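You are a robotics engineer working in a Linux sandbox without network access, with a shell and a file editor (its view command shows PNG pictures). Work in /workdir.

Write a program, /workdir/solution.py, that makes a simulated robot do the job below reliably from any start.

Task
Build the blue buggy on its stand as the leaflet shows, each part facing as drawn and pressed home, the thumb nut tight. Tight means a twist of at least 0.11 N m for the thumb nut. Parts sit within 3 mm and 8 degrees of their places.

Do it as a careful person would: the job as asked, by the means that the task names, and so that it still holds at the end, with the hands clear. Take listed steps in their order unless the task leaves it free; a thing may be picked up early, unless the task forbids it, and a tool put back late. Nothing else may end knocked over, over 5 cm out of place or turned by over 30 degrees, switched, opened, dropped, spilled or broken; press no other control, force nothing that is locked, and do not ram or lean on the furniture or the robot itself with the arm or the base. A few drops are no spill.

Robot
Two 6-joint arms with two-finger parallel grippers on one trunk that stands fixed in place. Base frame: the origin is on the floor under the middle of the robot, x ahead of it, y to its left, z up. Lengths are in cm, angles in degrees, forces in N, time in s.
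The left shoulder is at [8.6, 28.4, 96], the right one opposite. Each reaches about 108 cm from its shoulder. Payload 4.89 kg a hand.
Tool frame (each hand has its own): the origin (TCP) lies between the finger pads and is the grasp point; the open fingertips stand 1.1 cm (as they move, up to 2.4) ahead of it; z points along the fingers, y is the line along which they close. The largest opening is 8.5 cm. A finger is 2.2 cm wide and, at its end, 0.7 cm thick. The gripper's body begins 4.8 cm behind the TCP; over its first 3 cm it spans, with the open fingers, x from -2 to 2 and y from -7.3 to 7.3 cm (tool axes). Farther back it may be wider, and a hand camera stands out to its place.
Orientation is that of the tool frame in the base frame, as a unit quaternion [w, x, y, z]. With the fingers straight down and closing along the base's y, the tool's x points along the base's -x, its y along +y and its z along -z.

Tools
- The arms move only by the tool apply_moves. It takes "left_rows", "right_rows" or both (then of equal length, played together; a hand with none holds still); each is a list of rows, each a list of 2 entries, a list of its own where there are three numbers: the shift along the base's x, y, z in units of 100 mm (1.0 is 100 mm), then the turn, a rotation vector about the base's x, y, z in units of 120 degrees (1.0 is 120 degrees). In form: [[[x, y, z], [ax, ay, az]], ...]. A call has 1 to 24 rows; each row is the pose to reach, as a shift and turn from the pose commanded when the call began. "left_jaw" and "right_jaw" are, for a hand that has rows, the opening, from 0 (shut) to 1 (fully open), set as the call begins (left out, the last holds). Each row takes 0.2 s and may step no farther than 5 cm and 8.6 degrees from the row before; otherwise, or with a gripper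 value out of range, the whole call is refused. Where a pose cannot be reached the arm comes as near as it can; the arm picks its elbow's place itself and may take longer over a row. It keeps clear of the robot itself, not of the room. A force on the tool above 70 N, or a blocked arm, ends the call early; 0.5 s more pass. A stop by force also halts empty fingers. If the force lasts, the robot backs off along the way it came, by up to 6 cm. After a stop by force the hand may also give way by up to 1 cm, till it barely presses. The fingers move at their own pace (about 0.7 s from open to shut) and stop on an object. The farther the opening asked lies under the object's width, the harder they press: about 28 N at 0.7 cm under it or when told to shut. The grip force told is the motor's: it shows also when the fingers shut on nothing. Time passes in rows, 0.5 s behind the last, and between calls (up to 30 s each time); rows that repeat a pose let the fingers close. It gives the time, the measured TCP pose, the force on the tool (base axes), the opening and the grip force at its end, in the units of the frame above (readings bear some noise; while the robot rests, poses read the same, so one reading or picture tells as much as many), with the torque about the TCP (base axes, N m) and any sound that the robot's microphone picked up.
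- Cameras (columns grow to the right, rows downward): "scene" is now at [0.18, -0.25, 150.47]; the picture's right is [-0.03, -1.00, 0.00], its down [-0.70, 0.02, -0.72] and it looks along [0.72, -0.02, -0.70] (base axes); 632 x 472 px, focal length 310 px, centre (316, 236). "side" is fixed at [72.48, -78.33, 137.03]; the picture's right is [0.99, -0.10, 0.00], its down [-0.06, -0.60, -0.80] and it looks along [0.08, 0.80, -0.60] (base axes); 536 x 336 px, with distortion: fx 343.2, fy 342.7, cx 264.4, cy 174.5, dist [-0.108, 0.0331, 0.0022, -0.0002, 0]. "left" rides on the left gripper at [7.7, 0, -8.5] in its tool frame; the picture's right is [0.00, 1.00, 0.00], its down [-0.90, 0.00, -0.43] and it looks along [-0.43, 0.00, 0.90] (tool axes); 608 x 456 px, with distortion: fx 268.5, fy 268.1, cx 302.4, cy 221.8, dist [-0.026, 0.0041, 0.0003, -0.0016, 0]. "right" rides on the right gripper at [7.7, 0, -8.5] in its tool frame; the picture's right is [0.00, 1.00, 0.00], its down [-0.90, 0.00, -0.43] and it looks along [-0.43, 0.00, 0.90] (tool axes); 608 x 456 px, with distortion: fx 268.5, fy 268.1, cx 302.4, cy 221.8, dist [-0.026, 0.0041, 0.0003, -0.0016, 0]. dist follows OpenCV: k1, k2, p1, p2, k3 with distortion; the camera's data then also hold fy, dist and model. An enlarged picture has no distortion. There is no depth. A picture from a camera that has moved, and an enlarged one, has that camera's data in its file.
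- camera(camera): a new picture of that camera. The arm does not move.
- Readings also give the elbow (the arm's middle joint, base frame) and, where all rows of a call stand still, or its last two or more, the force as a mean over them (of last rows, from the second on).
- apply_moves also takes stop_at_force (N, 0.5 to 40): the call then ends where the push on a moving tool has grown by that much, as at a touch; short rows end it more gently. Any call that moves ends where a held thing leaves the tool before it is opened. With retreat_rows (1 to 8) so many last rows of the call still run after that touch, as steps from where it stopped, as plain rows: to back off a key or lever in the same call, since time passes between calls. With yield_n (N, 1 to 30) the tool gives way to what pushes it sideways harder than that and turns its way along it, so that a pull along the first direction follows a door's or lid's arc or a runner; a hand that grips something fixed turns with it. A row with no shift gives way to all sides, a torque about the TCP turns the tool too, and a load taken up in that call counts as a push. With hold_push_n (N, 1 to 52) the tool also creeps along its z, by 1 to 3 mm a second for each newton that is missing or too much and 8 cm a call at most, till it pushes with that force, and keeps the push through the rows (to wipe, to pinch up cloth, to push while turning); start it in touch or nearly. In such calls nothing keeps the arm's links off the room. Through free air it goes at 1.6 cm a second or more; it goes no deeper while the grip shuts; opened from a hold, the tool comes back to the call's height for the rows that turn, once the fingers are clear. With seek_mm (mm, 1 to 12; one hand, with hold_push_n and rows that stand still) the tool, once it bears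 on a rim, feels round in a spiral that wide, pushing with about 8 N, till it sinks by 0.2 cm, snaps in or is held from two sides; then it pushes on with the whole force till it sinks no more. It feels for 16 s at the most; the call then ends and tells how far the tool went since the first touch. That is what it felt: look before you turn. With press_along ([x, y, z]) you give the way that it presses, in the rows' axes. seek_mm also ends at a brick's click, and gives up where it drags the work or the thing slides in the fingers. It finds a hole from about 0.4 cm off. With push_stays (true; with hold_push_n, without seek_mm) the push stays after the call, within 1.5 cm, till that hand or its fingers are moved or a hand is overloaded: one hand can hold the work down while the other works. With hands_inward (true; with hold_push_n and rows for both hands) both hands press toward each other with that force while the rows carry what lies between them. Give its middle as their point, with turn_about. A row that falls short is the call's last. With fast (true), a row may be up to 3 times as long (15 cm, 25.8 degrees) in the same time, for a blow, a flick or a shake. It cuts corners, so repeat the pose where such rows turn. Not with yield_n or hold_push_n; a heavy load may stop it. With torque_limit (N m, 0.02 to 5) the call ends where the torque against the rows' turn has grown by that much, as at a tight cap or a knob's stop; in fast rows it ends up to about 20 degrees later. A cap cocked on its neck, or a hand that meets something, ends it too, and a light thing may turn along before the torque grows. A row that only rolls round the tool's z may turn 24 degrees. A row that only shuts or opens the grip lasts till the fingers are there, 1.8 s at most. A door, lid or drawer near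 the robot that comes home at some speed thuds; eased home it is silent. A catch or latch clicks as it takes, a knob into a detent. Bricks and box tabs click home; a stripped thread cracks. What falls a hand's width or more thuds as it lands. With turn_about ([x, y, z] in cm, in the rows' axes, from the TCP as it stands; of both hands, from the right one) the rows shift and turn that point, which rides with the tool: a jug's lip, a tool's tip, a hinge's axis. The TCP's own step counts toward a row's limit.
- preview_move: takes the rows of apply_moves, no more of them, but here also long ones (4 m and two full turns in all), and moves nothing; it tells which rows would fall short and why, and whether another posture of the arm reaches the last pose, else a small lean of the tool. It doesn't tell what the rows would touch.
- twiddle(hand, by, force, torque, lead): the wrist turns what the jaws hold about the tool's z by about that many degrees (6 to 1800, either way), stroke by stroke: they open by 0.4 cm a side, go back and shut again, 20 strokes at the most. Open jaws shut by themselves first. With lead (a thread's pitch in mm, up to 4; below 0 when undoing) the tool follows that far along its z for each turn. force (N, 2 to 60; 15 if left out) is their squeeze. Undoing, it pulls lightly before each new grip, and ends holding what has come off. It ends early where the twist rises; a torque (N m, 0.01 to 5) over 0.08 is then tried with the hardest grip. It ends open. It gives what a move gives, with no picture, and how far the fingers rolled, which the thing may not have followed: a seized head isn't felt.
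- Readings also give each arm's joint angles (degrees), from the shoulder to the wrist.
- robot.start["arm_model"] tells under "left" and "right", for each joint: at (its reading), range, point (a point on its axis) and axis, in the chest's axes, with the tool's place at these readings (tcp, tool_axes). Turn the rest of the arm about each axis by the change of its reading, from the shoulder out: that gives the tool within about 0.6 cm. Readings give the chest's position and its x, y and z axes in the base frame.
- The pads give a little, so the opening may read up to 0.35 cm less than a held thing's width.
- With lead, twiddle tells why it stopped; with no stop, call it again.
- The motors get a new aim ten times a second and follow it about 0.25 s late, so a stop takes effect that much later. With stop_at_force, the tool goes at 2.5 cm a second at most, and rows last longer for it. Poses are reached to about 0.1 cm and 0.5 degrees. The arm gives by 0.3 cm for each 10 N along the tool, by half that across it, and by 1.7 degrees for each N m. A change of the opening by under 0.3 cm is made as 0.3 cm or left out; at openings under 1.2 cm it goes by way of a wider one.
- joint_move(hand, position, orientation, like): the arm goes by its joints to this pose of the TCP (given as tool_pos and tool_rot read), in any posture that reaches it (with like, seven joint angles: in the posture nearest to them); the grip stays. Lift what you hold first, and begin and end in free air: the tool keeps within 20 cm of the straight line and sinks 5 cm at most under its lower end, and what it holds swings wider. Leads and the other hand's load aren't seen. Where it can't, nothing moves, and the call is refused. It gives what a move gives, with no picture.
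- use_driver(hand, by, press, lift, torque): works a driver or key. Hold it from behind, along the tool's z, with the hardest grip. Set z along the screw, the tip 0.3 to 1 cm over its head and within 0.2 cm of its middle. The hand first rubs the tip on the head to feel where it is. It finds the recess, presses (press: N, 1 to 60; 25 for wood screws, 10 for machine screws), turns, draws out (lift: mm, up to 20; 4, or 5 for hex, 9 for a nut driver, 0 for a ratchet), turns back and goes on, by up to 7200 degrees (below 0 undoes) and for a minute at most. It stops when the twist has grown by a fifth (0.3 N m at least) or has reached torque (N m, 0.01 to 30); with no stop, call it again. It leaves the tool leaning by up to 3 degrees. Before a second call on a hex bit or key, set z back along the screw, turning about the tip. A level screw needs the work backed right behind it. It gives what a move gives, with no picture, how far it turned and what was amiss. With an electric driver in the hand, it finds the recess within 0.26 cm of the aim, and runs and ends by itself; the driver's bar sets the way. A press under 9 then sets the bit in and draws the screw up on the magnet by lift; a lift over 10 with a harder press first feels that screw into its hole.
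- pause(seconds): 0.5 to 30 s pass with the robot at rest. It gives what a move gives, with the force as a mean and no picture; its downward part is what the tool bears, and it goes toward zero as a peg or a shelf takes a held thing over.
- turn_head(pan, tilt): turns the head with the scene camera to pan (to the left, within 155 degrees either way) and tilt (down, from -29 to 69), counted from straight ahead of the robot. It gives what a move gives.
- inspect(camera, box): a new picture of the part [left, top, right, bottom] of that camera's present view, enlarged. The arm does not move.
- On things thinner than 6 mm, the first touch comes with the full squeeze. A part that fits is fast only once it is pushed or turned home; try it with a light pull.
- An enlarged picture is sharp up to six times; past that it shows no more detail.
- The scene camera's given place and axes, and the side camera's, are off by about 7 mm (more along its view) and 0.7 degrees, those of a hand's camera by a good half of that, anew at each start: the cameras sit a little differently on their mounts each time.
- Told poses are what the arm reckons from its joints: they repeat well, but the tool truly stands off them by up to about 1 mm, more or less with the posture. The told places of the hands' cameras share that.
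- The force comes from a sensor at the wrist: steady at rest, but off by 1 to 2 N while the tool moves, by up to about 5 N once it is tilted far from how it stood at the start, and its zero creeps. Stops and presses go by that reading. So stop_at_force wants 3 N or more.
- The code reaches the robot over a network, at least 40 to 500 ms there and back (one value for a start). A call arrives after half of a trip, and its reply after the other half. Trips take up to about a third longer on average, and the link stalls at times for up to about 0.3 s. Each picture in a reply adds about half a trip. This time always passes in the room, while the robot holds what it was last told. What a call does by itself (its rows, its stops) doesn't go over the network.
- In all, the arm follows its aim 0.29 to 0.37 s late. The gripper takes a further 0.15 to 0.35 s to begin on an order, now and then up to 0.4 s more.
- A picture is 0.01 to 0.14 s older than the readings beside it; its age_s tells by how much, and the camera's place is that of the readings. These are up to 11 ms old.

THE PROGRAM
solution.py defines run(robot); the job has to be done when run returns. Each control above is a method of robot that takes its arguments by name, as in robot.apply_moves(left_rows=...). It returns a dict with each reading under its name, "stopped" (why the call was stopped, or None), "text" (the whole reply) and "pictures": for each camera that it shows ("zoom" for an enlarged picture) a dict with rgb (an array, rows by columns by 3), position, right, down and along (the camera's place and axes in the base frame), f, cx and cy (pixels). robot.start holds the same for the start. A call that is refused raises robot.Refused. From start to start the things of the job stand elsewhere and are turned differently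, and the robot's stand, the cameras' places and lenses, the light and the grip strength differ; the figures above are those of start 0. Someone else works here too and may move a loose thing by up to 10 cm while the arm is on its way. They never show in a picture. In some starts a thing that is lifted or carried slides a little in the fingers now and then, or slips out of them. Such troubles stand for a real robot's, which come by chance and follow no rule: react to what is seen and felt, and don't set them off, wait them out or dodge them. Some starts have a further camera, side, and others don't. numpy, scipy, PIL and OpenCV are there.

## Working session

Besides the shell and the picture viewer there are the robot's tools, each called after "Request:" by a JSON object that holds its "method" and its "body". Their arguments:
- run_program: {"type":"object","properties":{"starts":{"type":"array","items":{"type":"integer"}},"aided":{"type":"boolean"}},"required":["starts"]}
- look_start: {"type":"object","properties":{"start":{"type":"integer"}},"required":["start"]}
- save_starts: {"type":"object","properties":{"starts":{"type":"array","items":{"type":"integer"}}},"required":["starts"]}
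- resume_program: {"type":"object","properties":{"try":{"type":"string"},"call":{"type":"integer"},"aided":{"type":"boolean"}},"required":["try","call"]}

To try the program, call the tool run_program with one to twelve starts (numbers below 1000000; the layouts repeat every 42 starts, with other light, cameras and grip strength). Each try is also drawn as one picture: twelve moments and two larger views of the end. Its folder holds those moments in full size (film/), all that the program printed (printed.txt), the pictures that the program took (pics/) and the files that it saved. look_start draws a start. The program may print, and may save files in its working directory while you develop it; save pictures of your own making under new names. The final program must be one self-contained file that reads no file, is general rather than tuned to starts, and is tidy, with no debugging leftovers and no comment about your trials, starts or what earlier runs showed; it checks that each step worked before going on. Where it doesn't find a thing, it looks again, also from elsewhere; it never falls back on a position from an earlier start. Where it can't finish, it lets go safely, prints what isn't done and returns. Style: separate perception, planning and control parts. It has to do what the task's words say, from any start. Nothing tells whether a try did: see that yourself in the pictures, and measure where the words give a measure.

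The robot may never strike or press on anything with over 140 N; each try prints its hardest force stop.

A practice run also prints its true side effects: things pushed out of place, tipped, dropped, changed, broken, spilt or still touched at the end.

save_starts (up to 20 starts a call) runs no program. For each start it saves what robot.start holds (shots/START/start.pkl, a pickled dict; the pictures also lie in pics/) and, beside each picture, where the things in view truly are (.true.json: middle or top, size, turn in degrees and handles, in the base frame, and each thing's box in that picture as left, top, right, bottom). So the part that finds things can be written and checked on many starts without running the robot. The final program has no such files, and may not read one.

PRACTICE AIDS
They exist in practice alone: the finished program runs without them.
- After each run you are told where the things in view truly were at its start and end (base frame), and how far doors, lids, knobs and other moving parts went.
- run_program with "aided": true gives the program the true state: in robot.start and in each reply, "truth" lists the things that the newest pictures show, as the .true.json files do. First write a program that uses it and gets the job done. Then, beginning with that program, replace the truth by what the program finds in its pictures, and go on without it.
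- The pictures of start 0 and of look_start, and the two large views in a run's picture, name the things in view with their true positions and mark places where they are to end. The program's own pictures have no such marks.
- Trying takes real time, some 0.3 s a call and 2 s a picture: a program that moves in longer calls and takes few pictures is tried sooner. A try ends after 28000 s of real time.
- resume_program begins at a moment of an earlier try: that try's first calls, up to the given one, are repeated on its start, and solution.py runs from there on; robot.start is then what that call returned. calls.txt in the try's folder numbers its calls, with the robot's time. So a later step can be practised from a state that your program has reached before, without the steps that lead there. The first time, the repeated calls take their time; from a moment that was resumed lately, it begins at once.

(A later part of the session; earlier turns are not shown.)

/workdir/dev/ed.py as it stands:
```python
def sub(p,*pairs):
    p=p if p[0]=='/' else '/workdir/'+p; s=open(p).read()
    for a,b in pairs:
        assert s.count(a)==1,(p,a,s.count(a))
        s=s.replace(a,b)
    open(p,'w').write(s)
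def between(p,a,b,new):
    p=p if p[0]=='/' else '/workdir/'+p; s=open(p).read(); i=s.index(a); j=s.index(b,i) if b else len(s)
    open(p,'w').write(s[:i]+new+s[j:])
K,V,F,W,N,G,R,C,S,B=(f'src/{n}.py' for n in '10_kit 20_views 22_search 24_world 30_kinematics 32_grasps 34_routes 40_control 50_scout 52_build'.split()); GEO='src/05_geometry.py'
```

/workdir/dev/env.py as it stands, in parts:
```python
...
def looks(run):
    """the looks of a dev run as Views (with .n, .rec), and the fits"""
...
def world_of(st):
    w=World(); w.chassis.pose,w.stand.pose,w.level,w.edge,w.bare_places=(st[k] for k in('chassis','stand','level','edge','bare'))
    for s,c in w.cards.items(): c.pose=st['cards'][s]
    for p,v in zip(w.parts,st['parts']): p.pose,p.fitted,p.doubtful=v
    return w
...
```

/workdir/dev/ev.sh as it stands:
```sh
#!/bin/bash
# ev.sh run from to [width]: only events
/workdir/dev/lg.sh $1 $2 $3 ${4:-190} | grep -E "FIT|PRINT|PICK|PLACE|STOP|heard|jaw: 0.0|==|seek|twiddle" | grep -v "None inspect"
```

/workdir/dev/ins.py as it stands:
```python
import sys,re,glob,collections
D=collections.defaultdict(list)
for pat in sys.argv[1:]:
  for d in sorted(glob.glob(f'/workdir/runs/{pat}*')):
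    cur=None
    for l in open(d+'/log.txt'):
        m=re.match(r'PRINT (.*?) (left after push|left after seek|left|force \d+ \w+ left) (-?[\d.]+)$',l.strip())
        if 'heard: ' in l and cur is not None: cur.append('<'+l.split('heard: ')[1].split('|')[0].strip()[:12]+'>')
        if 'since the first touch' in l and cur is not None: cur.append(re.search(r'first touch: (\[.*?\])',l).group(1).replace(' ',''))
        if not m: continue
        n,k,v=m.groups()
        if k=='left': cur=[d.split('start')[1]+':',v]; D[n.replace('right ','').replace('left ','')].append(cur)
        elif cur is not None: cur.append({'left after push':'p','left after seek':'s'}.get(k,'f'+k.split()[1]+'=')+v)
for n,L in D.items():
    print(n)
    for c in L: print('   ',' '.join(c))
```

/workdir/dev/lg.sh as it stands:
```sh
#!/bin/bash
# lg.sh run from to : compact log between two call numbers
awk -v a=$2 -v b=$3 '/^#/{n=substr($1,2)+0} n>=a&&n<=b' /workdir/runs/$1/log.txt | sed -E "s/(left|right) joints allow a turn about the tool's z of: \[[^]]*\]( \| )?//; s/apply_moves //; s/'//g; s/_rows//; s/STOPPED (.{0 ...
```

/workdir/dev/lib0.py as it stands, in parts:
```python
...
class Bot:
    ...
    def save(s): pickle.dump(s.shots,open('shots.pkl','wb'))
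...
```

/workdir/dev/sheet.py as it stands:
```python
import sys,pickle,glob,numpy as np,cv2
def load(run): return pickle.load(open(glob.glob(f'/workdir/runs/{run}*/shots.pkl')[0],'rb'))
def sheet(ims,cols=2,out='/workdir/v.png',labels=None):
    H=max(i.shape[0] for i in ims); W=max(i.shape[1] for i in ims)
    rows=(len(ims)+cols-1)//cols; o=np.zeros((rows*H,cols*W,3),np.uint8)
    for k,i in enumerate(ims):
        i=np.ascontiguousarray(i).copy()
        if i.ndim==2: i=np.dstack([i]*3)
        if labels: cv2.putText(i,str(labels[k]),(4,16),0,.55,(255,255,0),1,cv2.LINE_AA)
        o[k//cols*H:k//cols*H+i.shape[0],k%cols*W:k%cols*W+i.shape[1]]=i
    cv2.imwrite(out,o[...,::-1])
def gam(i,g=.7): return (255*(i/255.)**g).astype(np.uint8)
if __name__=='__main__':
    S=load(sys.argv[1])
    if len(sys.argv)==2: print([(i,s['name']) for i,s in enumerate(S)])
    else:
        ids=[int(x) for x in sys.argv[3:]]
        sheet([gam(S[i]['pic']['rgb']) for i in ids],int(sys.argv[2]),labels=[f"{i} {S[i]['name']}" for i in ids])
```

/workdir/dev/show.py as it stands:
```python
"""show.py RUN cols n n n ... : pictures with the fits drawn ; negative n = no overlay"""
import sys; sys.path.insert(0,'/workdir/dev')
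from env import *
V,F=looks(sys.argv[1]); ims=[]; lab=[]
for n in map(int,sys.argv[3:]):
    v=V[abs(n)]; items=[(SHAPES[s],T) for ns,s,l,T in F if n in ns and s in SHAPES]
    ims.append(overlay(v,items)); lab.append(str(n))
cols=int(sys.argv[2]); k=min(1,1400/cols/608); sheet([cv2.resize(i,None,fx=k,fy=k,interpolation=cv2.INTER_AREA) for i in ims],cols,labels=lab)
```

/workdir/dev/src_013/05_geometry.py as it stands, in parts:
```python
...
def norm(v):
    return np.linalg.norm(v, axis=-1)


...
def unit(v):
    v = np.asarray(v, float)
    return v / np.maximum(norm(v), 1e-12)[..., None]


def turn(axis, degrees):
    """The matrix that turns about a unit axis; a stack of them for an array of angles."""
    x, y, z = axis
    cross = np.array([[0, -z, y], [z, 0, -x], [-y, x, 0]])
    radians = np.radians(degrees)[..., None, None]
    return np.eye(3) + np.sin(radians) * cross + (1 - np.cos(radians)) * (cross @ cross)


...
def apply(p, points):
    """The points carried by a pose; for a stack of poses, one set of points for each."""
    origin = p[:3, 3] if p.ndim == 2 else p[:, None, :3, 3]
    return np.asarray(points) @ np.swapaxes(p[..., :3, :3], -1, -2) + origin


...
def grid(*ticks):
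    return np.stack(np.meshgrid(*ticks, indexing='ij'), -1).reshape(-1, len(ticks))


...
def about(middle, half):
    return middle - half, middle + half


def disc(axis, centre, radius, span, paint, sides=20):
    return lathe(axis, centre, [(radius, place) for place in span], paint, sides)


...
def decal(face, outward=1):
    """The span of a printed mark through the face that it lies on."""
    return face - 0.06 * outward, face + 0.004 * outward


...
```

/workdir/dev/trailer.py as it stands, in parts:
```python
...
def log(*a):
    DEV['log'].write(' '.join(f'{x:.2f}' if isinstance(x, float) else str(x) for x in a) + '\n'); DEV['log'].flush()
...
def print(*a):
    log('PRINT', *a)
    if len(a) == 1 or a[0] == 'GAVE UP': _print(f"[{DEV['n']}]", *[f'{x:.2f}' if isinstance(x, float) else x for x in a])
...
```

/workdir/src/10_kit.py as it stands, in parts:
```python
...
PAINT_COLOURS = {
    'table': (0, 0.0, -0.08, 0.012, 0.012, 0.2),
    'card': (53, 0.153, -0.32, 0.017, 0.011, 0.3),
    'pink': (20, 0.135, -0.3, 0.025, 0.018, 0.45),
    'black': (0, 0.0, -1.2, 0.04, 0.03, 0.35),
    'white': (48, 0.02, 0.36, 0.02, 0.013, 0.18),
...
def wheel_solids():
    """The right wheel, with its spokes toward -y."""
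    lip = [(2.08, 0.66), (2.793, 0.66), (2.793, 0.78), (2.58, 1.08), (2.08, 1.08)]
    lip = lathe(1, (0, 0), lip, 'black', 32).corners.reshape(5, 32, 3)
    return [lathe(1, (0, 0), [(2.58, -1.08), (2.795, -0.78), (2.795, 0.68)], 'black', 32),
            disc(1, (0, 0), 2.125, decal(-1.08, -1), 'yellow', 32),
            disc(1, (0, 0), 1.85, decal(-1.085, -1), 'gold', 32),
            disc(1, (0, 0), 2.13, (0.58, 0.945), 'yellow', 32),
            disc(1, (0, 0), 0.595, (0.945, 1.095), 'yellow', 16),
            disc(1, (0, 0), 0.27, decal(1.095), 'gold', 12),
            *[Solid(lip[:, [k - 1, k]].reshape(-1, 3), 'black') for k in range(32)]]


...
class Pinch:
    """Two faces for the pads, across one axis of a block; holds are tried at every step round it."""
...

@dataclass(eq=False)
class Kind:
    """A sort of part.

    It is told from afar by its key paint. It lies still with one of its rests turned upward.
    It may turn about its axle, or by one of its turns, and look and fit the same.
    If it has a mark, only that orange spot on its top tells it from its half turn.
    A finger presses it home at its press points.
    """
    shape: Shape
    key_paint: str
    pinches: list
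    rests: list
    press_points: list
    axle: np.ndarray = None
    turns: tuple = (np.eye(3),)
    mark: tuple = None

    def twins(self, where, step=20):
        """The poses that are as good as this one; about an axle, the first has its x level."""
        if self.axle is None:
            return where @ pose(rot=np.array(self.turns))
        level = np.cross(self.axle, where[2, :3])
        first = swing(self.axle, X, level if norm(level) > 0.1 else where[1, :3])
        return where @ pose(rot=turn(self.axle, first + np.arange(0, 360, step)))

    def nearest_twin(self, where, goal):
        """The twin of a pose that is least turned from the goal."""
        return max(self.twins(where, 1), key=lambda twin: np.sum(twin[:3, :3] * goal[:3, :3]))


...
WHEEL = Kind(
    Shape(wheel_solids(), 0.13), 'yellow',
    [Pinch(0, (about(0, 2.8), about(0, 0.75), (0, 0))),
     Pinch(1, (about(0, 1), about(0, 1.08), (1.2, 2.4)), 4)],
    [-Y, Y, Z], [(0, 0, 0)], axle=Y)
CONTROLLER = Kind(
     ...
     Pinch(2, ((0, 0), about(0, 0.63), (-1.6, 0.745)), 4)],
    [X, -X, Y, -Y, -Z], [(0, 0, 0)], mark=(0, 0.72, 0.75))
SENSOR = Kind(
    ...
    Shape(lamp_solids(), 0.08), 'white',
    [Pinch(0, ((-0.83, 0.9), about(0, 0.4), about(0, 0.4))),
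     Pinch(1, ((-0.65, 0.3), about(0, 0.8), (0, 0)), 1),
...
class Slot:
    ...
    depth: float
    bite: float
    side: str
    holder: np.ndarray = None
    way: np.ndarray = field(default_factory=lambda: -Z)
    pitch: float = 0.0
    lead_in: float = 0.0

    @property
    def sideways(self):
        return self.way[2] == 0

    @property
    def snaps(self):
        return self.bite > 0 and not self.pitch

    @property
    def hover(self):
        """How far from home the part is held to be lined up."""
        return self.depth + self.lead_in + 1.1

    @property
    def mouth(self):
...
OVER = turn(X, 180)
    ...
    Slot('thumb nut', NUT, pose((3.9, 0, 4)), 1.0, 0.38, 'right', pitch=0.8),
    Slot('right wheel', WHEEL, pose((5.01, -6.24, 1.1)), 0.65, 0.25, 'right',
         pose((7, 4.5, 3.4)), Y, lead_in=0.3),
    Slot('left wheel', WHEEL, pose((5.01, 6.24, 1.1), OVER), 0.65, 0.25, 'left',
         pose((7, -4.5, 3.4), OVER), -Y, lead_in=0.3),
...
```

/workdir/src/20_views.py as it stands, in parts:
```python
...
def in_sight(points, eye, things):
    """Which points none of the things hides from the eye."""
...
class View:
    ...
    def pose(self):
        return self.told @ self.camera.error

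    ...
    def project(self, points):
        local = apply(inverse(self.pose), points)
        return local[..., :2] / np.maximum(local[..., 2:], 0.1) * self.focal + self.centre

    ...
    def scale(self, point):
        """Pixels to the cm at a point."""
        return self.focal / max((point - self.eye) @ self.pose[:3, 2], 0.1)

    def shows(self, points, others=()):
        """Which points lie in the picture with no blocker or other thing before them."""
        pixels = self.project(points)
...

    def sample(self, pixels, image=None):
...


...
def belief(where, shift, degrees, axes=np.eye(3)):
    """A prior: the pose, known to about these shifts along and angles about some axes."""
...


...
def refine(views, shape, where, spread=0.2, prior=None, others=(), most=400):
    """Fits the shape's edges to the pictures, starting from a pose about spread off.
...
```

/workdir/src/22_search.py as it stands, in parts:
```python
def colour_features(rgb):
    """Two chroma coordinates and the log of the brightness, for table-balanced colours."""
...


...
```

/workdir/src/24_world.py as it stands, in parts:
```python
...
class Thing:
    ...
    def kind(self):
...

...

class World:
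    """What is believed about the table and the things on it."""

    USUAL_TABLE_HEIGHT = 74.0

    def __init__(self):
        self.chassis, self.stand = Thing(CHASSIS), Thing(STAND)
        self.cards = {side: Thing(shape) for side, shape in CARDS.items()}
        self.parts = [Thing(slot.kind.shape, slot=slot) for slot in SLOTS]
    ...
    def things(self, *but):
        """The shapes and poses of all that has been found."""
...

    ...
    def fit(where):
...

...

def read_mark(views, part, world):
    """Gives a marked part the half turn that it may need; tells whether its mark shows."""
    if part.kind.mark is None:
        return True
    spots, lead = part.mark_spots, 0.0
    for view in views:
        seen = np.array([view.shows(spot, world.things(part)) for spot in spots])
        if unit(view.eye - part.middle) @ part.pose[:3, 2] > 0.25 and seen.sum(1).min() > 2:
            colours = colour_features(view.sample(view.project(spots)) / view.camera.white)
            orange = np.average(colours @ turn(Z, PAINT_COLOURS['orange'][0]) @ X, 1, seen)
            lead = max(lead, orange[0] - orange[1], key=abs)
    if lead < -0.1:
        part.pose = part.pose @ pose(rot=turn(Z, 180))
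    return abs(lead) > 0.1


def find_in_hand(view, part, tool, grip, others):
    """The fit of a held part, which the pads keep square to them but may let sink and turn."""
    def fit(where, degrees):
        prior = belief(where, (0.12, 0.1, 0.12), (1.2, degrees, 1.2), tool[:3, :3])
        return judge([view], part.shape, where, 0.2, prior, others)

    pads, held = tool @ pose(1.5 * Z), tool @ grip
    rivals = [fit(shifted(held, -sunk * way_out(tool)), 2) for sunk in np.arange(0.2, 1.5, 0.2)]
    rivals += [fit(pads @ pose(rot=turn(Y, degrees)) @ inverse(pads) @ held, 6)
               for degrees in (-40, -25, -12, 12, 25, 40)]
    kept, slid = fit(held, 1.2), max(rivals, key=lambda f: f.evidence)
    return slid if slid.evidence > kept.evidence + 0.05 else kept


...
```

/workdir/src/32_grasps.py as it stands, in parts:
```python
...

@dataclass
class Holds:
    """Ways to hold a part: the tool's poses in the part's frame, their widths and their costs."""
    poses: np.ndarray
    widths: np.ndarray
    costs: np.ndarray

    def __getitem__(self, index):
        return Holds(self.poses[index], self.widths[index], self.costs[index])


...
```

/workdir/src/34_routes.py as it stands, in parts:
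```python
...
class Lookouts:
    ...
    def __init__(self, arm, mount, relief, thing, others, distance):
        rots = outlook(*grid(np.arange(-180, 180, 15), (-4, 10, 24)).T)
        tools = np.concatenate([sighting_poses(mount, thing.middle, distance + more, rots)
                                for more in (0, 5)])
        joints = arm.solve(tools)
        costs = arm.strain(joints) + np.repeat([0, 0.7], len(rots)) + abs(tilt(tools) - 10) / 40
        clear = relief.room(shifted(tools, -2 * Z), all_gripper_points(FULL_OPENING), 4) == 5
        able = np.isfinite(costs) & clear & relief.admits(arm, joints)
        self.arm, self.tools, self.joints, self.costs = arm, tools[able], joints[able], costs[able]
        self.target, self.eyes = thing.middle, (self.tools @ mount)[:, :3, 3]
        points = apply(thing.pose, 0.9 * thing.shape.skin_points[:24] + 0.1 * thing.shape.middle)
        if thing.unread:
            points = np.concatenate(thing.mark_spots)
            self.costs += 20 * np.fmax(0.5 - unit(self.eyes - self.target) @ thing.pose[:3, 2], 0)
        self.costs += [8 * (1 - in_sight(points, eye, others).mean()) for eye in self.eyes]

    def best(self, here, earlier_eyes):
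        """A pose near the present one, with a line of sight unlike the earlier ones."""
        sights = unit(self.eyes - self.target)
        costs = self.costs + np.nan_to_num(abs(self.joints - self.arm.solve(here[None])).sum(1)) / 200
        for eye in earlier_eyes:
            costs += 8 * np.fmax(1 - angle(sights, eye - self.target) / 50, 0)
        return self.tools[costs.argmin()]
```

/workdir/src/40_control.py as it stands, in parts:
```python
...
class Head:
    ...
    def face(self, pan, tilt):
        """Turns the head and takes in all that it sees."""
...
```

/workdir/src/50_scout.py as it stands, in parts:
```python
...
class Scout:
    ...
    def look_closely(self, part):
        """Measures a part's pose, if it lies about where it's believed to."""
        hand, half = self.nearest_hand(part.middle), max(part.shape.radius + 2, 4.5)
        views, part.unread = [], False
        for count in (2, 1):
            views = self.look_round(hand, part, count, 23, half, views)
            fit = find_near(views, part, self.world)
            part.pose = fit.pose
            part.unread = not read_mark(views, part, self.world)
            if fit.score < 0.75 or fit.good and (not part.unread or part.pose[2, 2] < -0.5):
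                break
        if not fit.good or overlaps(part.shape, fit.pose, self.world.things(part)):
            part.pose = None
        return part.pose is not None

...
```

```bash
cd /workdir; python3 dev/ins.py 018 | cut -c1-900
```

```text
motor
    0: 0.01 f10=-0.03
    0: 0.02 f10=-0.02 f10=-0.35
    1: 0.00 f10=-0.01
    1: -0.01 f10=-0.04
    11: -0.00 f10=-0.01
    11: 0.02 f10=-0.06
    2: -0.03 f10=-0.03
    2: 0.08 f10=0.08
    3: -0.01 f10=-0.01
    3: 0.51 p-0.03 f10=-0.03
    5: -0.05 f10=-0.08
    5: 0.02 f10=-0.01
    7: -0.01 f10=-0.01
    7: 0.00 f10=-0.01
    8: 0.05 f10=0.05
    8: -0.02 f10=-0.03
motor clamp
    0: 0.02 f10=-0.01
    1: 0.04 f10=0.04
    11: 0.00 f10=-0.02
    2: 0.02 f10=0.00
    3: -0.02 f10=-0.03
    5: 0.01 f10=-0.02
    7: -0.00 f10=-0.04
    8: -0.03 f10=-0.03 f10=-0.13 f10=-0.12
thumb nut
    0: 0.45
    1: 0.48
    11: 0.48
    2: 0.42
    3: 0.47
    5: 0.44
    7: 0.83 p0.45
    8: 0.51
wheel
    0: -0.00 f12=-0.05 <snap> f16=-0.14
    0: 0.86 p0.78 [0.0,-0.14,0.04] s0.62
    0: 0.81 p0.77 [0.18,-0.17,-0.06] s0.59
    0: 0.53 p0.49 [0.83,-0.17,-0.05] s0.34 f12=0.34 f16=0.33 f20=0.33 f25=0.30 f32=0.05
    0: 0.12 f12=0.07 <snap> f16=-0.01
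    1: 0.04 f12=0.02 f16=0.00 <snap> f20=-0.08
    1: 0.12 f12=0.08 f16=0.12 <snap> f20=-0.02
    11: 0.79 p0.70 [-0.01,0.38,-0.01] s0.32 f12=0.25 f16=0.12 f20=0.12 f25=0.13 f32=-0.02
    11: -0.03 f12=-0.17 <snap> f16=-0.29
    11: 0.73 p0.66 [-0.06,-0.13,0.04] s0.55
    11: 0.73 p0.71 [0.22,-0.15,0.12] s0.53
    11: 0.49 p0.45 f12=0.43 f16=0.44 f20=0.45 f25=0.43 f32=0.20
    11: 0.50 p0.46 f12=0.45 f16=0.45 f20=0.46 f25=0.43 f32=0.38
    11: 0.69 p0.64 [0.0,-0.11,0.1] s0.51
    11: 0.50 p0.45 f12=0.42 f16=0.41 f20=0.43 f25=0.42 f32=-0.09
    11: 0.50 p0.46 f12=0.43 f16=0.40 f20=0.46 f25=0.42 f32=0.30
    11: 0.76 p0.73 [-0.06,-0.12,0.05] s0.57
    11: 0.72 p0.68 [0.19,-0.14,0.12] s0.52
    11: 0.50 p0.44 f12=0.44 f16=0.42 f20=0.41 f25=0.41 f32=0.33
    11: 0.66 p0.63 [-0.01,-0.12,0.1] s0.52
    11: 0.72 p0.71 [0.22,-0.15,0.1] s0.54
    11: 0.53 p0.47 f12=0.45 f16=0.46 f20=0.47 f25=0.51 f32=0.14
    11: 0.72 p0.67 [-0.06,-0.11,0.06] s0.57
    11: 0.69 p0.65 [0.15,-0.17,0.13] s0.46 f12=0.51 f16=0.53 f20=0.52 f25=0.57 f32=0.25
    2: 0.70 p0.63 [0.0,0.17,0.01] s0.41 f12=0.42 f16=0.41 f20=0.43 f25=0.43 f32=0.43
    2: 0.75 p0.73 [0.0,0.16,-0.02] s0.58
    2: 0.74 p0.70 [-0.09,0.24,0.13] s0.42 f12=0.49 f16=0.46 f20=0.45 f25=0.46 f32=0.45
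    2: 0.83 p0.72 [-0.02,0.18,-0.05] s0.52
    2: 0.86 p0.75 [0.1,0.25,0.03] s0.48 f12=0.54 f16=0.51 f20=0.51 f25=0.51 f32=-0.10
    2: 0.84 p0.79 [-0.09,0.16,-0.04] s0.61
    2: 0.85 p0.76 [0.0,0.23,0.02] s0.51
    2: 0.68 p0.62 [-0.37,0.22,0.03] s0.38 f12=0.37 f16=0.37 f20=-0.12 f25=-0.09 f32=-1.81
    2: 0.85 p0.83 [-0.05,0.09,0.11] s0.68
    2: 0.80 p0.78 [0.05,0.13,0.02] s0.65
    2: 0.79 p0.74 [-0.38,0.06,0.01] s0.54
    2: 0.77 p0.74 [-0.47,0.03,-0.35] s0.57
    2: 0.50 p0.47 f12=0.46 f16=0.46 f20=0.42 <snap> f25=-0.11
    2: 0.06 f12=-0.02 f16=-0.07 <snap> f20=-0.18
    3: 0.06 f12=0.05 f16=0.03 <snap> f20=-0.05
    3: 0.71 p0.69 [-0.03,-0.16,0.07] s0.54
    3: 0.56 p0.52 [0.68,-0.19,0.18] s0.34 f12=0.34 f16=0.28 f20=0.29 f25=0.31 f32=0.33
    3: 0.04 f12=0.00 f16=0.01 <snap> f20=-0.07
    5: 0.69 p0.67 [0.03,0.16,0.01] s0.52
    5: 0.68 p0.59 [0.0,0.38,-0.01] s0.16 f12=0.18 f16=0.09 f20=0.09 f25=0.08 f32=0.04
    5: 0.67 p0.63 [-0.05,0.34,0.08] s0.23 f12=0.24 f16=0.08 f20=0.09 f25=0.10 f32=0.05
    7: 0.06 f12=0.03 f16=0.03 <snap> f20=-0.05
    7: 0.75 p0.72 [-0.04,-0.13,0.07] s0.58
    7: 0.66 p0.63 [0.15,-0.13,-0.06] s0.51
    7: 0.57 p0.53 [0.26,-0.19,0.0] s0.32 f12=0.33 f16=0.36 f20=0.37 f25=0.37 f32=-0.03
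    7: 0.77 p0.65 [-0.05,-0.11,0.07] s0.53
    7: 0.72 p0.70 [0.12,-0.13,-0.09] s0.52
    7: 0.73 p0.70 [0.36,-0.17,-0.17] s0.51
    7: 0.72 p0.70 [0.41,-0.18,-0.25] s0.48 f12=0.54 f16=0.54 f20=0.55 f25=0.34 f32=-0.11
    7: 0.05 f12=-0.00 <snap> f16=-0.11
    8: 0.07 f12=-0.02 f16=-0.02 <snap> f20=-0.09
    8: 0.10 f12=0.05 f16=0.04 <snap> f20=-0.08
controller
    0: 0.10 f12=0.10 f16=0.10 f20=0.09 <snap> f25=-0.04
    1: 0.12 f12=0.11 f16=0.11 f20=0.11 <snap> f25=-0.01
    11: 0.09 f12=0.09 f16=0.09 f20=0.06 <snap> f25=-0.07
    2: 0.12 f12=0.09 f16=0.08 <snap> f20=-0.02
    3: 0.45 p0.42 [-0.05,-0.13,0.0] s0.04 f12=0.06 f16=0.05 <snap> f20=-0.07
    7: 0.11 f12=0.11 f16=0.11 <snap> f20=-0.01
    8: 0.09 f12=0.09 f16=0.09 <snap> f20=-0.02
driver shield
    0: 0.52 p0.45 [-0.08,-0.16,-0.12] s0.34 f12=0.27 <snap> f16=-0.00
    1: 0.54 p0.49 [-0.16,-0.04,-0.23] s0.26 <snap> f12=0.04
    2: 0.51 p0.47 [-0.11,-0.24,-0.12] s0.33 f12=0.29 <snap> f16=-0.00
    3: 0.54 p0.52 [-0.05,0.0,-0.23] s0.30 <snap> f12=0.09
    5: 0.01 f12=-0.80 f16=-0.80 f20=-0.80 f25=-0.81 f32=-1.07 f12=0.36 f16=0.38 f20=0.36 f25=0.36 f32=0.36 f12=0.28 f16=0.28 f20=0.28 f25=0.32 f32=0.26
    5: 0.01 f12=-0.76 f16=-0.77 f20=-0.77 f25=-0.78 f32=-1.01 f12=0.27 f16=0.27 f20=0.27 f25=0.27 f32=0.27 f12=0.31 f16=0.31 f20=0.31 f25=0.31 f32=0.32 f12=0.33 f16=0.33 f20=0.33 f25=0.33 f32=0.33 f12=0.32 f16=0.32 f20=0.32 f25=0.32 f32=0.33 f12=0.27 f16=0.27 f20=0.27 f25=0.27 f32=0.27 f12=0.27 f16=0.27 f20=0.27 f25=0.27 f32=0.11
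    5: -0.01 f12=-0.78 f16=-0.78 f20=-0.77 f25=-0.78 f32=-0.79 f12=0.30 f16=0.30 f20=0.30 f25=0.30 f32=0.30 f12=0.30 f16=0.30 f20=0.30 f25=0.30 f32=0.31
    5: 0.03 f12=-0.79 f16=-0.79 f20=-0.79 f25=-0.79 f32=-1.07 f12=0.31 f16=0.31 f20=0.31 f25=0.31 f32=0.31 f12=0.29 f16=0.29 f20=0.29 f25=0.29 f32=0.30 f12=0.30 f16=0.30 f20=0.30 f25=0.30 f32=0.30 f12=0.31 f16=0.31 f20=0.31 f25=0.31 f32=0.31
    7: 0.51 p0.44 [0.01,0.0,-0.19] s0.23 f12=0.24 <snap> f16=-0.07
    8: 0.53 p0.44 [-0.15,-0.17,-0.03] s0.42 f12=0.28 <snap> f16=-0.03
battery pack
    0: 0.85 p0.55 f12=0.47 <snap> f16=0.26
    1: 0.83 p0.50 f12=0.44 <snap> f16=-0.05
    2: 0.85 p0.54 f12=0.49 <snap> f16=0.00
    3: 0.84 p0.55 f12=0.49 <snap> f16=0.01
    5: 0.97 p0.45 f12=0.35 f16=0.28 <snap> f20=-0.12
    7: 1.21 p1.19 [0.06,-0.25,-0.65] s0.51 f12=0.42 <snap> f16=0.23
    8: 0.81 p0.53 f12=0.44 <snap> f16=-0.02
receiver
    0: 0.51 p0.30 <snap> f12=-0.05
    1: 0.52 p0.49 [0.04,-0.14,-0.27] s0.22 <snap> f12=-0.08
    2: 0.57 p0.52 [0.03,-0.05,-0.27] s0.25 <snap> f12=0.00
    3: 0.80 p0.47 [0.03,0.01,-0.13] s0.34 <snap> f12=0.06
    5: 0.48 p0.43 [0.01,-0.09,-0.26] s0.17 <snap> f12=-0.08
    7: 0.82 p0.59 [0.01,-0.02,-0.32] s0.25 <snap> f12=-0.04
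    8: 0.56 p0.52 <snap> [0.03,0.03,-0.41] s0.09 f12=0.01
distance sensor
    0: 0.56 p0.36 <snap> f12=-0.01
    1: 0.59 p0.39 <snap> f12=0.02
    11: 0.55 p0.39 <snap> f12=-0.01
    2: 0.54 p0.40 <snap> f12=-0.02
    3: 0.54 p0.36 <snap> f12=0.00
    5: 0.60 p0.46 [0.11,-0.03,-0.33] s-0.34 f12=-0.28 f16=-0.28 f20=-0.28 f25=-0.38 f32=-0.99
    5: 0.53 p0.37 <snap> f12=-0.02
    7: 0.53 p0.35 <snap> f12=0.03
    8: 0.58 p0.38 <snap> f12=0.02
lamp
    0: 0.71 p0.51 <snap> f12=0.24
    0: 0.64 p0.40 <snap> f12=-0.04
    1: 0.79 p0.75 [0.12,-0.78,-1.06] s-1.27 f12=-1.39 f16=-1.39 f20=-1.40 f25=-1.41 f32=-1.45
    1: 0.75 <pop> p0.62 f12=0.34 <snap> f16=-0.08
    1: 0.63 p0.63 [-0.01,0.25,-0.49] s0.09 <snap> f12=-0.21
    11: 0.65 p0.47 <snap> f12=0.00
    11: 0.80 p0.46 <snap> f12=-0.04
    2: 0.58 p0.45 <snap> f12=0.14 <thud>
    2: 1.20 p1.22 <snap> [-0.17,-0.15,-0.39] s0.80
    2: 0.87 p0.84 [-0.27,-0.3,0.05] s0.89
    2: 0.88 p0.85 [-0.29,-0.4,0.04] s0.92
    2: 1.03 p0.90 [-1.05,0.11,-0.18] s0.68 <pop>
    3: 0.72 p0.52 <snap> f12=0.11
    3: 0.67 p0.45 f12=0.35 <snap> f16=-0.03
    5: 0.80 p0.80 [0.07,-0.34,-0.54] s0.24 <snap> f12=-0.07
    5: 0.76 p0.39 <snap> f12=-0.11
    7: 0.64 p0.45 <snap> f12=0.18
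    7: 0.91 p0.91 [0.1,0.07,-0.54] s0.37 <snap> f12=0.01
    8: 0.69 p0.51 f12=0.21 <snap> f16=0.03
    8: 0.69 p0.51 f12=0.23 <snap> f16=0.04
```

```bash
cd /workdir; python3 dev/show.py 018_start11 2 -234 238; cp v.png /tmp/a.png; python3 dev/show.py 018_start2 2 -616 620; python3 -c "
from PIL import Image; import numpy as np
Image.fromarray(np.vstack([np.array(Image.open('/tmp/a.png')),np.array(Image.open('/workdir/v.png'))])).save('/workdir/v.png')"; dev/ev.sh 018_start11 200 275 200 | grep -v "force 1\|force 2"
```

```text
   FIT pick nut [200] e0.85 p0.79 n190 [79.94 -7.86 75.4 ] up [-0.  0.  1.] [ 0.02  0.08 -0.04 -0.1  -0.14 -0.08]
#203 423.4 {left: 1, left_jaw: 0.0} -> [79.94, -7.85, 77.76] F[-0.3, -0.3, 0.3] gap 2.36  
   FIT find_in_hand nut [205] e0.85 p0.78 n170 [79.91 -7.87 78.85] up [-0. -0.  1.] [ 0.   -0.02 -0.01  0.08 -0.02 -0.02]
   PLACE slot=True [87.23  5.08 82.76] up [-0. -0.  1.] tilt 0
   FIT find_in_hand nut [209] e0.88 p0.66 n163 [87.24  5.07 84.61] up [-0. -0.  1.] [ 0.01 -0.   -0.01  0.03  0.06 -0.01]
   FIT find_in_hand nut [210] e0.88 p0.68 n164 [87.25  5.07 84.63] up [-0. -0.  1.] [ 0.   -0.   -0.01 -0.01  0.04 -0.01]
   FIT _line_up chassis [210] e0.81 p0.44 n313 [83.35  5.08 80.6 ] up [0. 0. 1.] [ 0.01 -0.   -0.01  0.03 -0.04 -0.1 ]
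#212 442.2 {left: 11, stop_at_force: 4} -> [87.2, 5.1, 85.37] F[0.3, -0.3, 1.1] gap 2.36 STOPPED stopped in row 11 (left hand): force
PRINT thumb nut left 0.48
#213 507.8 twiddle {hand: left, by: 1800, force: 20, torque: 0.17, lead: 0.8} -> [87.3, 5.05, 85.2] F[0.2, 0.0, -0.5] gap 3.57  fingers rolled: 990.0 | strokes: 7
#214 570.2 twiddle {hand: left, by: 1800, force: 20, torque: 0.17, lead: 0.8} -> [87.29, 5.19, 85.14] F[0.0, -0.3, 0.4] gap 3.57  fingers rolled: 900.0 | strokes: 6
#215 607.2 twiddle {hand: left, by: 1800, force: 20, torque: 0.17, lead: 0.8} -> [87.34, 5.11, 85.12] F[0.2, 0.3, -0.3] gap 3.61 STOP strokes: 4
   FIT track_chassis chassis [218, 220] e0.75 p0.60 n682 [83.37  5.1  80.66] up [-0.  0.  1.] [0.04 0.02 0.06 0.2  0.05 0.41]
   FIT _check nut [218, 220] e0.84 p0.76 n398 [87.27  5.12 82.58] up [-0.  0.  1.] [ 0.03  0.02 -0.4  -0.06 -0.05  0.87]
   FIT _check nut [218, 220] e0.84 p0.77 n398 [87.27  5.12 82.58] up [-0.  0.  1.] [-0.01  0.    0.02 -0.24 -0.21  0.86]
   MISFIT thumb nut [0.02 0.01 0.32] [-0.01  0.    0.02 -0.24 -0.2  -0.  ]
===== install right wheel from call 220 real 972
   PICK right wheel right cost 4.0 hold 0.7 w 5.60 open 7.1 tilt 26 at [ 0.   -0.68 -1.36]
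   FIT pick wheel [223] e0.59 p0.83 n381 [ 90.93 -10.51  77.4 ] up [ 0.34  0.01 -0.94] [-0.07  0.02 -0.05  1.37 -0.01  1.  ]
#226 639.5 {right: 1, right_jaw: 0.0} -> [90.48, -9.78, 78.72] F[-0.4, -1.1, 2.3] gap 5.59  
   FIT find_in_hand wheel [228] e0.60 p0.74 n390 [ 89.74 -10.46  80.67] up [ 0.34 -0.   -0.94] [-0.08 -0.07 -0.07  0.82 -0.01  0.21]
   PLACE slot=True [88.33 -1.16 79.86] up [-0.  0. -1.] tilt 16
   FIT find_in_hand wheel [234] e0.59 p0.66 n389 [88.23 -3.23 79.88] up [ 0.  0. -1.] [ 0.01  0.    0.01 -0.16  0.02 -0.04]
#235 663.9 {left: 13, left_jaw: 0.0} -> [85.34, 17.24, 83.78] F[-0.9, 0.8, 0.4] gap 0.0  
   FIT find_in_hand wheel [238] e0.59 p0.60 n389 [88.26 -3.18 79.85] up [ 0.  0. -1.] [-0.    0.   -0.    0.03  0.02  0.02]
   FIT _line_up chassis [238] e0.74 p0.56 n227 [83.41  4.97 80.6 ] up [-0.  0.  1.] [ 0.07 -0.12 -0.    0.01  0.01 -0.05]
#240 674.0 {right: 11, stop_at_force: 4} -> [88.36, -2.85, 81.29] F[0.2, -1.0, -0.2] gap 5.59 STOPPED stopped in row 7 (right hand): force
PRINT right wheel left 0.79
#241 675.9 {right: 9, stop_at_force: 8} -> [88.38, -2.76, 81.32] F[-0.2, -1.9, -0.4] gap 5.59 STOPPED stopped in row 6 (right hand): force
PRINT right wheel left after push 0.70
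#242 693.7 {right: 2, hold_push_n: 8, press_along: [0.0, 1.0, 0.0], seek_mm: 2} -> [88.33, -2.38, 81.28] F[0.8, -9.5, -0.1] gap 5.59  the right tool went since the first touch: [-0.01, 0.38, -0.01]
PRINT right wheel left after seek 0.32
#243 697.9 {stop_at_force: 12, right: 24, left_rows: 24} -> [88.38, -2.31, 81.18] F[1.5, -2.1, -0.4] gap 5.59 -> [88.6, 12.44, 82.14] F[0.0, 1.3, 3.7] gap 0.0 STOPPED stopped in row 17 (right hand): f
#244 702.1 {stop_at_force: 16, right: 24, left_rows: 24} -> [88.46, -2.18, 81.16] F[1.5, -2.9, -0.8] gap 5.59 -> [88.68, 12.23, 82.3] F[-0.6, 2.1, 0.4] gap 0.0 STOPPED stopped in row 17 (right hand): 
#245 706.1 {stop_at_force: 20, right: 24, left_rows: 24} -> [88.47, -2.18, 81.09] F[1.1, -3.1, -0.4] gap 5.59 -> [88.7, 12.12, 82.41] F[-1.5, 2.5, 0.1] gap 0.0 STOPPED stopped in row 16 (right hand): 
#246 710.2 {stop_at_force: 25, right: 24, left_rows: 24} -> [88.56, -2.19, 81.05] F[1.2, -3.4, -0.8] gap 5.59 -> [88.78, 12.1, 82.5] F[-1.1, 2.6, -0.2] gap 0.0 STOPPED stopped in row 17 (right hand): 
#247 714.6 {stop_at_force: 32, right: 24, left_rows: 24} -> [88.64, -2.04, 81.02] F[0.1, -2.8, -0.5] gap 5.59 -> [88.9, 12.05, 82.61] F[-1.1, 3.2, -0.1] gap 0.0 STOPPED stopped in row 18 (left hand): 
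PRINT right wheel force 32 False left -0.02
   FIT find_in_hand wheel [248] e0.56 p0.64 n300 [88.71 -1.49 79.54] up [ 0.01  0.02 -1.  ] [ 0.01 -0.21 -0.06  2.12 -0.01 -0.12]
   MISFIT right wheel [0.2  0.44 1.47] [ 0.31 -0.2  -0.31  1.38 -0.01 -0.51]
   FIT track_chassis chassis [257, 260] e0.55 p0.65 n674 [83.53  5.28 80.7 ] up [ 0.01 -0.01  1.  ] [ 0.21  0.18  0.1  -0.37 -0.39  1.24]
   FIT _check wheel [257, 260] e0.18 p0.18 n772 [88.73 -1.21 79.16] up [ 0.02 -0.04 -1.  ] [ 0.02  0.27 -0.37 -3.82  0.78  4.58]
   FIT _check wheel [257, 260] e0.27 p0.14 n779 [88.97 -0.98 79.91] up [-0.   -0.12 -0.99] [ 0.3  -0.12 -0.12 -6.65 -0.36  0.42]
PRINT right wheel: it doesnt show in its place
== locate right wheel
   FIT find_near wheel [262, 265] e0.25 p0.62 n441 [87.   -0.47 77.99] up [0.63 0.56 0.54] [ -1.71   1.02  -1.55  16.14 125.29  41.1 ]
   FIT find_near wheel [262, 265, 268] e0.27 p0.74 n426 [86.63  1.47 76.33] up [-0.68 -0.73 -0.01] [  -0.37    1.95   -1.65 -156.61  -41.91   43.75]
```

View /workdir/v.png

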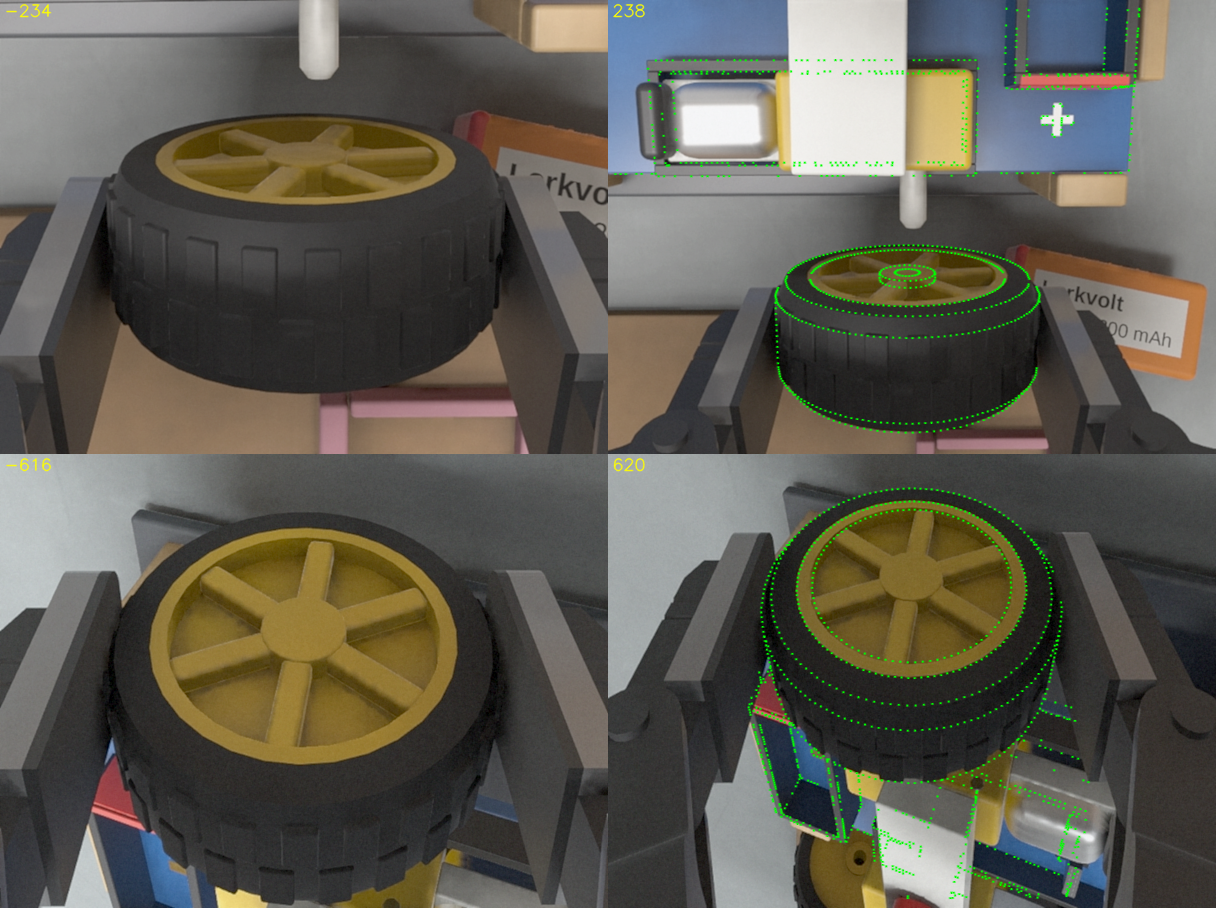

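```bash
cd /workdir/dev; cat > p1.py <<'E'
from ed import *
sub(K,
("""            disc(1, (0, 0), 1.85, decal(-1.085, -1), 'gold', 32),""","""            disc(1, (0, 0), 1.85, decal(-1.085, -1), 'yellow', 32),"""),
('''@dataclass(eq=False)
class Kind:''','''@dataclass
class Mark:
    """What alone tells a part from its half turn about z: an orange patch, or spokes, on one face."""
    spots: np.ndarray
    facing: np.ndarray
    spoked: bool = False


@dataclass(eq=False)
class Kind:'''),
("""    If it has a mark, only that orange spot on its top tells it from its half turn.
""",""),
("    mark: tuple = None","    mark: Mark = None"),
("    [-Y, Y, Z], [(0, 0, 0)], axle=Y)","""    [-Y, Y, Z], [(0, 0, 0)], axle=Y,
    mark=Mark(turn(Y, np.arange(0, 360, 5)) @ (1.25, -1.1, 0), -Y, spoked=True))"""),
("[X, -X, Y, -Y, -Z], [(0, 0, 0)], mark=(0, 0.72, 0.75))","""[X, -X, Y, -Y, -Z], [(0, 0, 0)], mark=Mark(grid((-0.25, 0, 0.25), (0.6, 0.72, 0.84), [0.75]), Z))"""),
("Pinch(0, ((-0.83, 0.9), about(0, 0.4), about(0, 0.4)))","Pinch(0, ((-0.83, 0.9), about(0, 0.25), about(0, 0.25)))"),
("""pose((5.01, -6.24, 1.1)), 0.65, 0.25, 'right',
         pose((7, 4.5, 3.4)), Y, lead_in=0.3)""","""pose((5.01, -6.24, 1.1)), 0.65, 0.15, 'right',
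         pose((7, 4.5, 3.4)), Y, lead_in=0.3)"""),
("""pose((5.01, 6.24, 1.1), OVER), 0.65, 0.25, 'left',""","""pose((5.01, 6.24, 1.1), OVER), 0.65, 0.15, 'left',"""),
)
between(W,"    @property\n    def mark_spots","class World:",'''    @property
    def half_turns(self):
        """Its pose, and the one that only a mark tells from it."""
        return self.pose @ pose(rot=turn(Z, [0, 180]))


''')
between(W,"def read_mark(","def find_in_hand(",'''def mark_strength(view, mark, where, others):
    """From 1 where a part at this pose shows its mark to -1 where it lacks it; 0 if hidden."""
    spots = apply(where, mark.spots)
    seen = view.shows(spots, others)
    if seen.mean() < 0.4 or unit(view.eye - spots.mean(0)) @ where[:3, :3] @ mark.facing < 0.25:
        return 0.0
    colours = colour_features(view.sample(view.project(spots[None, seen]))[0] / view.camera.white)
    if mark.spoked:
        half_spoke = len(spots) // 12
        measure = abs(colours[half_spoke:, 2] - colours[:-half_spoke, 2]).mean()
    else:
        measure = np.mean(colours @ turn(Z, PAINT_COLOURS['orange'][0]) @ X)
    return min(measure / 0.1 - 1, 1)


def read_mark(views, part, world):
    """Gives a marked part the half turn that it may need; tells whether the pictures show which."""
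    if part.kind.mark is None:
        return True
    kept, turned = (sum(mark_strength(view, part.kind.mark, where, world.things(part))
                        for view in views) for where in part.half_turns)
    if turned > kept + 0.5:
        part.pose = part.half_turns[1]
    return abs(kept - turned) > 0.5


''')
between(R,"        points = apply(thing.pose, 0.9 *","    def best(",'''        if thing.unread:
            mark = thing.kind.mark
            self.costs += np.min([self._hiding(apply(where, mark.spots), others) + 20 * np.fmax(
                0.5 - unit(self.eyes - self.target) @ where[:3, :3] @ mark.facing, 0)
                for where in thing.half_turns], axis=0)
        else:
            body = 0.9 * thing.shape.skin_points[:24] + 0.1 * thing.shape.middle
            self.costs += self._hiding(apply(thing.pose, body), others)

    def _hiding(self, points, others):
        return np.array([8 * (1 - in_sight(points, eye, others).mean()) for eye in self.eyes])

''')
sub(S,("            if fit.score < 0.75 or fit.good and (not part.unread or part.pose[2, 2] < -0.5):","            if fit.score < 0.75 or fit.good and not part.unread:"))
E
python3 p1.py; cat > w7.py <<'E'
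from env import *
rows=[]
for run in sorted(os.path.basename(d) for d in glob.glob('/workdir/runs/018_start*')):
    V,F=looks(run)
    for ns,name,label,T in F:
        if name!='wheel' or label not in('find_near','pick','find_in_hand','_check'): continue
        for n in ns:
            v=V[n]; w=world_of(v.rec['state'])
            others=[(s,p) for s,p in w.things() if not(s is WHEEL.shape and norm(p[:3,3]-T[:3,3])<6)]
            for Tk in T@pose(rot=turn(Z,[0,180])):
                s=mark_strength(v,WHEEL.mark,Tk,others)
                if s==0: continue
                c=v.project(apply(Tk,-1.1*Y)); r=v.scale(T[:3,3])*3
                crop=cv2.resize(cv2.getRectSubPix(gam(v.rgb.astype(np.uint8)),(int(2*r),int(2*r)),tuple(c)),(100,100),interpolation=cv2.INTER_AREA)
                rows.append((run,n,label,s,crop))
print(len(rows), np.histogram([r[3] for r in rows],np.arange(-1,1.11,0.1))[0])
rows=list({(r[0],r[1]):r for r in rows if r[3]<1}.values()); rows.sort(key=lambda r:-r[3]); rows=rows[:72]
ims=[]
for r in rows:
    im=r[-1].copy(); cv2.putText(im,f'{r[3]:.2f} {r[2][5:8]}',(2,12),0,.42,(255,0,0),1); ims.append(im)
ims+= [ims[0]*0]*(-len(ims)%12)
Image.fromarray(np.vstack([np.hstack(ims[i:i+12]) for i in range(0,len(ims),12)])).save('/workdir/v.png')
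E
python3 w7.py
```

```text
363 [  2   8  16  10  12   9   8   4   4   1   1   2   6   3   3   5   4   5   7   7 246]
```

View /workdir/v.png

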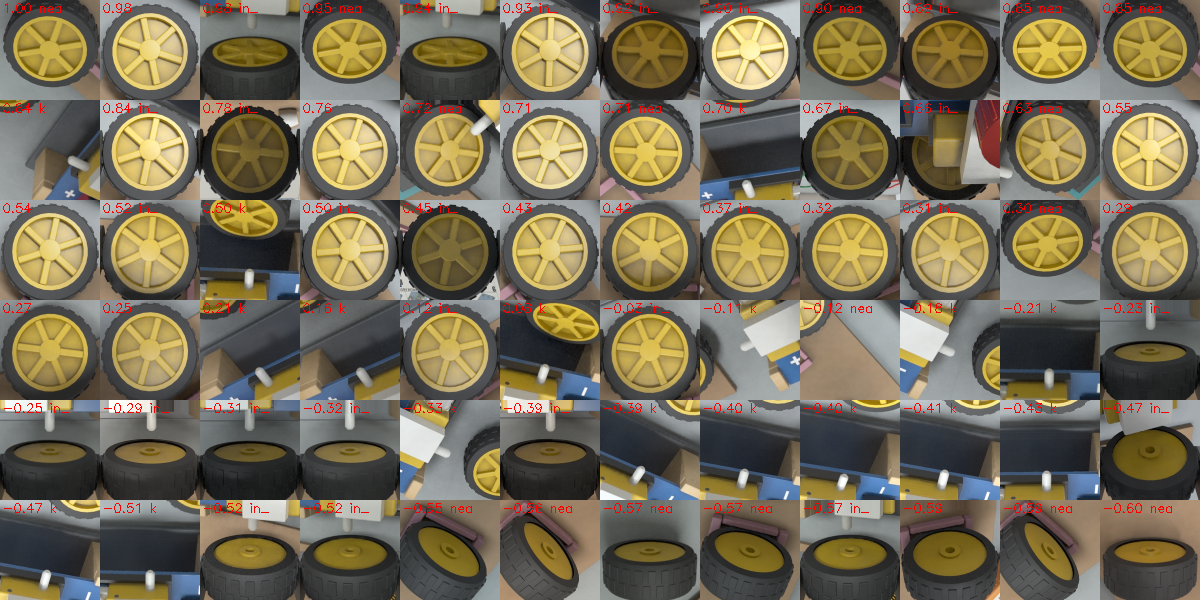

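```bash
cd /workdir/dev; grep -n "def colour_features" -A10 ../src/*.py | cut -d- -f3-; cat > w9.py <<'E'
from env import *
import re
rows=[]
for run in sorted(os.path.basename(d) for d in glob.glob('/workdir/runs/018_start*')):
    V,F=looks(run); done=set()
    for ns,name,label,T in F:
        if name!='wheel' or label not in('find_near','pick','find_in_hand','_check'): continue
        for n in ns:
            if n in done: continue
            v=V[n]; w=world_of(v.rec['state'])
            others=[(s,p) for s,p in w.things() if not(s is WHEEL.shape and norm(p[:3,3]-T[:3,3])<6)]
            if _judge_ok:=(refine([v],WHEEL.shape,T,0.05,belief(T,0.01,0.1),others).edges<0.45): continue
            done.add(n)
            for Tk in T@pose(rot=turn(Z,[0,180])):
                spots=apply(Tk,WHEEL.mark.spots); seen=v.shows(spots,others); f=unit(v.eye-spots.mean(0))@Tk[:3,:3]@-Y
                if seen.mean()<0.4 or f<0.25: continue
                c=colour_features(v.sample(v.project(spots[None,seen]))[0]/v.camera.white)
                cb=colour_features(v.sample(v.project(spots[None,seen]),cv2.GaussianBlur(v.rgb,(0,0),1.5))[0]/v.camera.white)
                p=v.project(apply(Tk,-1.1*Y)); r=v.scale(T[:3,3])*3
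                crop=cv2.resize(cv2.getRectSubPix(gam(v.rgb.astype(np.uint8)),(int(2*r),int(2*r)),tuple(p)),(100,100),interpolation=cv2.INTER_AREA)
                rows.append((run,n,label,f,c,cb,seen,crop))
pickle.dump(rows,open('/tmp/w9.pkl','wb'))
E
python3 w9.py; cat > w10.py <<'E'
import pickle,numpy as np
np.set_printoptions(precision=3,suppress=True,linewidth=200)
rows=pickle.load(open('/tmp/w9.pkl','rb')); print(len(rows))
def d2(c,k): return c[k:-k]-(c[2*k:]+c[:-2*k])/2
def per(c):
    # how much more a spot differs from the one half a spoke on than from the one a whole spoke on
    return np.abs(c[6:-6]-c[:-12]).mean()-np.abs(c[12:]-c[:-12]).mean()
def harm(c,seen,w):
    a=np.radians(np.arange(0,360,5))[seen][6:-6]; h=d2(c,6)*w
    return np.linalg.norm(np.abs(np.exp(6j*a)@h))/len(a)
M={'d2L':lambda r:np.abs(d2(r[4][:,2],6)).mean(),'d2Lb':lambda r:np.abs(d2(r[5][:,2],6)).mean(),
'd2all':lambda r:np.linalg.norm(d2(r[5],6)*[3,3,1],axis=1).mean(),'d2allraw':lambda r:np.linalg.norm(d2(r[4],6)*[3,3,1],axis=1).mean(),
'harm':lambda r:harm(r[4],r[6],[3,3,1]),'harm1':lambda r:harm(r[4],r[6],[1,1,1]),'harm5':lambda r:harm(r[4],r[6],[5,5,1])}
for k,f in M.items():
    v=np.sort([f(r) for r in rows]); g=np.argmax(np.diff(np.log(v))[10:-10])+10; print(k,g+1,v[[0,g//2,g-2,g-1,g]],v[[g+1,g+2,g+3,g+20,-1]])
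E
python3 w10.py
```

```text
../src/22_search.py:2:def colour_features(rgb):
    """Two chroma coordinates and the log of the brightness, for table-balanced colours."""
    red, green, blue = np.moveaxis(rgb, -1, 0)
    total = red + green + blue + 0.25
    return np.stack([(red - green) / total, (red + green - 2 * blue) / (2 * total),
                     np.log(total / 3.25)], -1)


@lru_cache(None)
def paint_table():
    """For a grid of balanced colours, the chance of each paint."""
290
d2L 52 [0.007 0.018 0.037 0.038 0.039] [0.095 0.107 0.119 0.166 0.706]
d2Lb 52 [0.004 0.014 0.031 0.034 0.036] [0.091 0.103 0.105 0.157 0.703]
d2all 52 [0.011 0.021 0.054 0.056 0.058] [0.123 0.137 0.14  0.187 0.758]
d2allraw 52 [0.015 0.031 0.06  0.062 0.075] [0.133 0.148 0.15  0.201 0.766]
harm 51 [0.002 0.006 0.018 0.018 0.018] [0.022 0.026 0.028 0.065 0.548]
harm1 46 [0.001 0.004 0.008 0.008 0.008] [0.01  0.011 0.011 0.036 0.517]
harm5 51 [0.003 0.009 0.022 0.026 0.027] [0.035 0.036 0.038 0.078 0.606]
```

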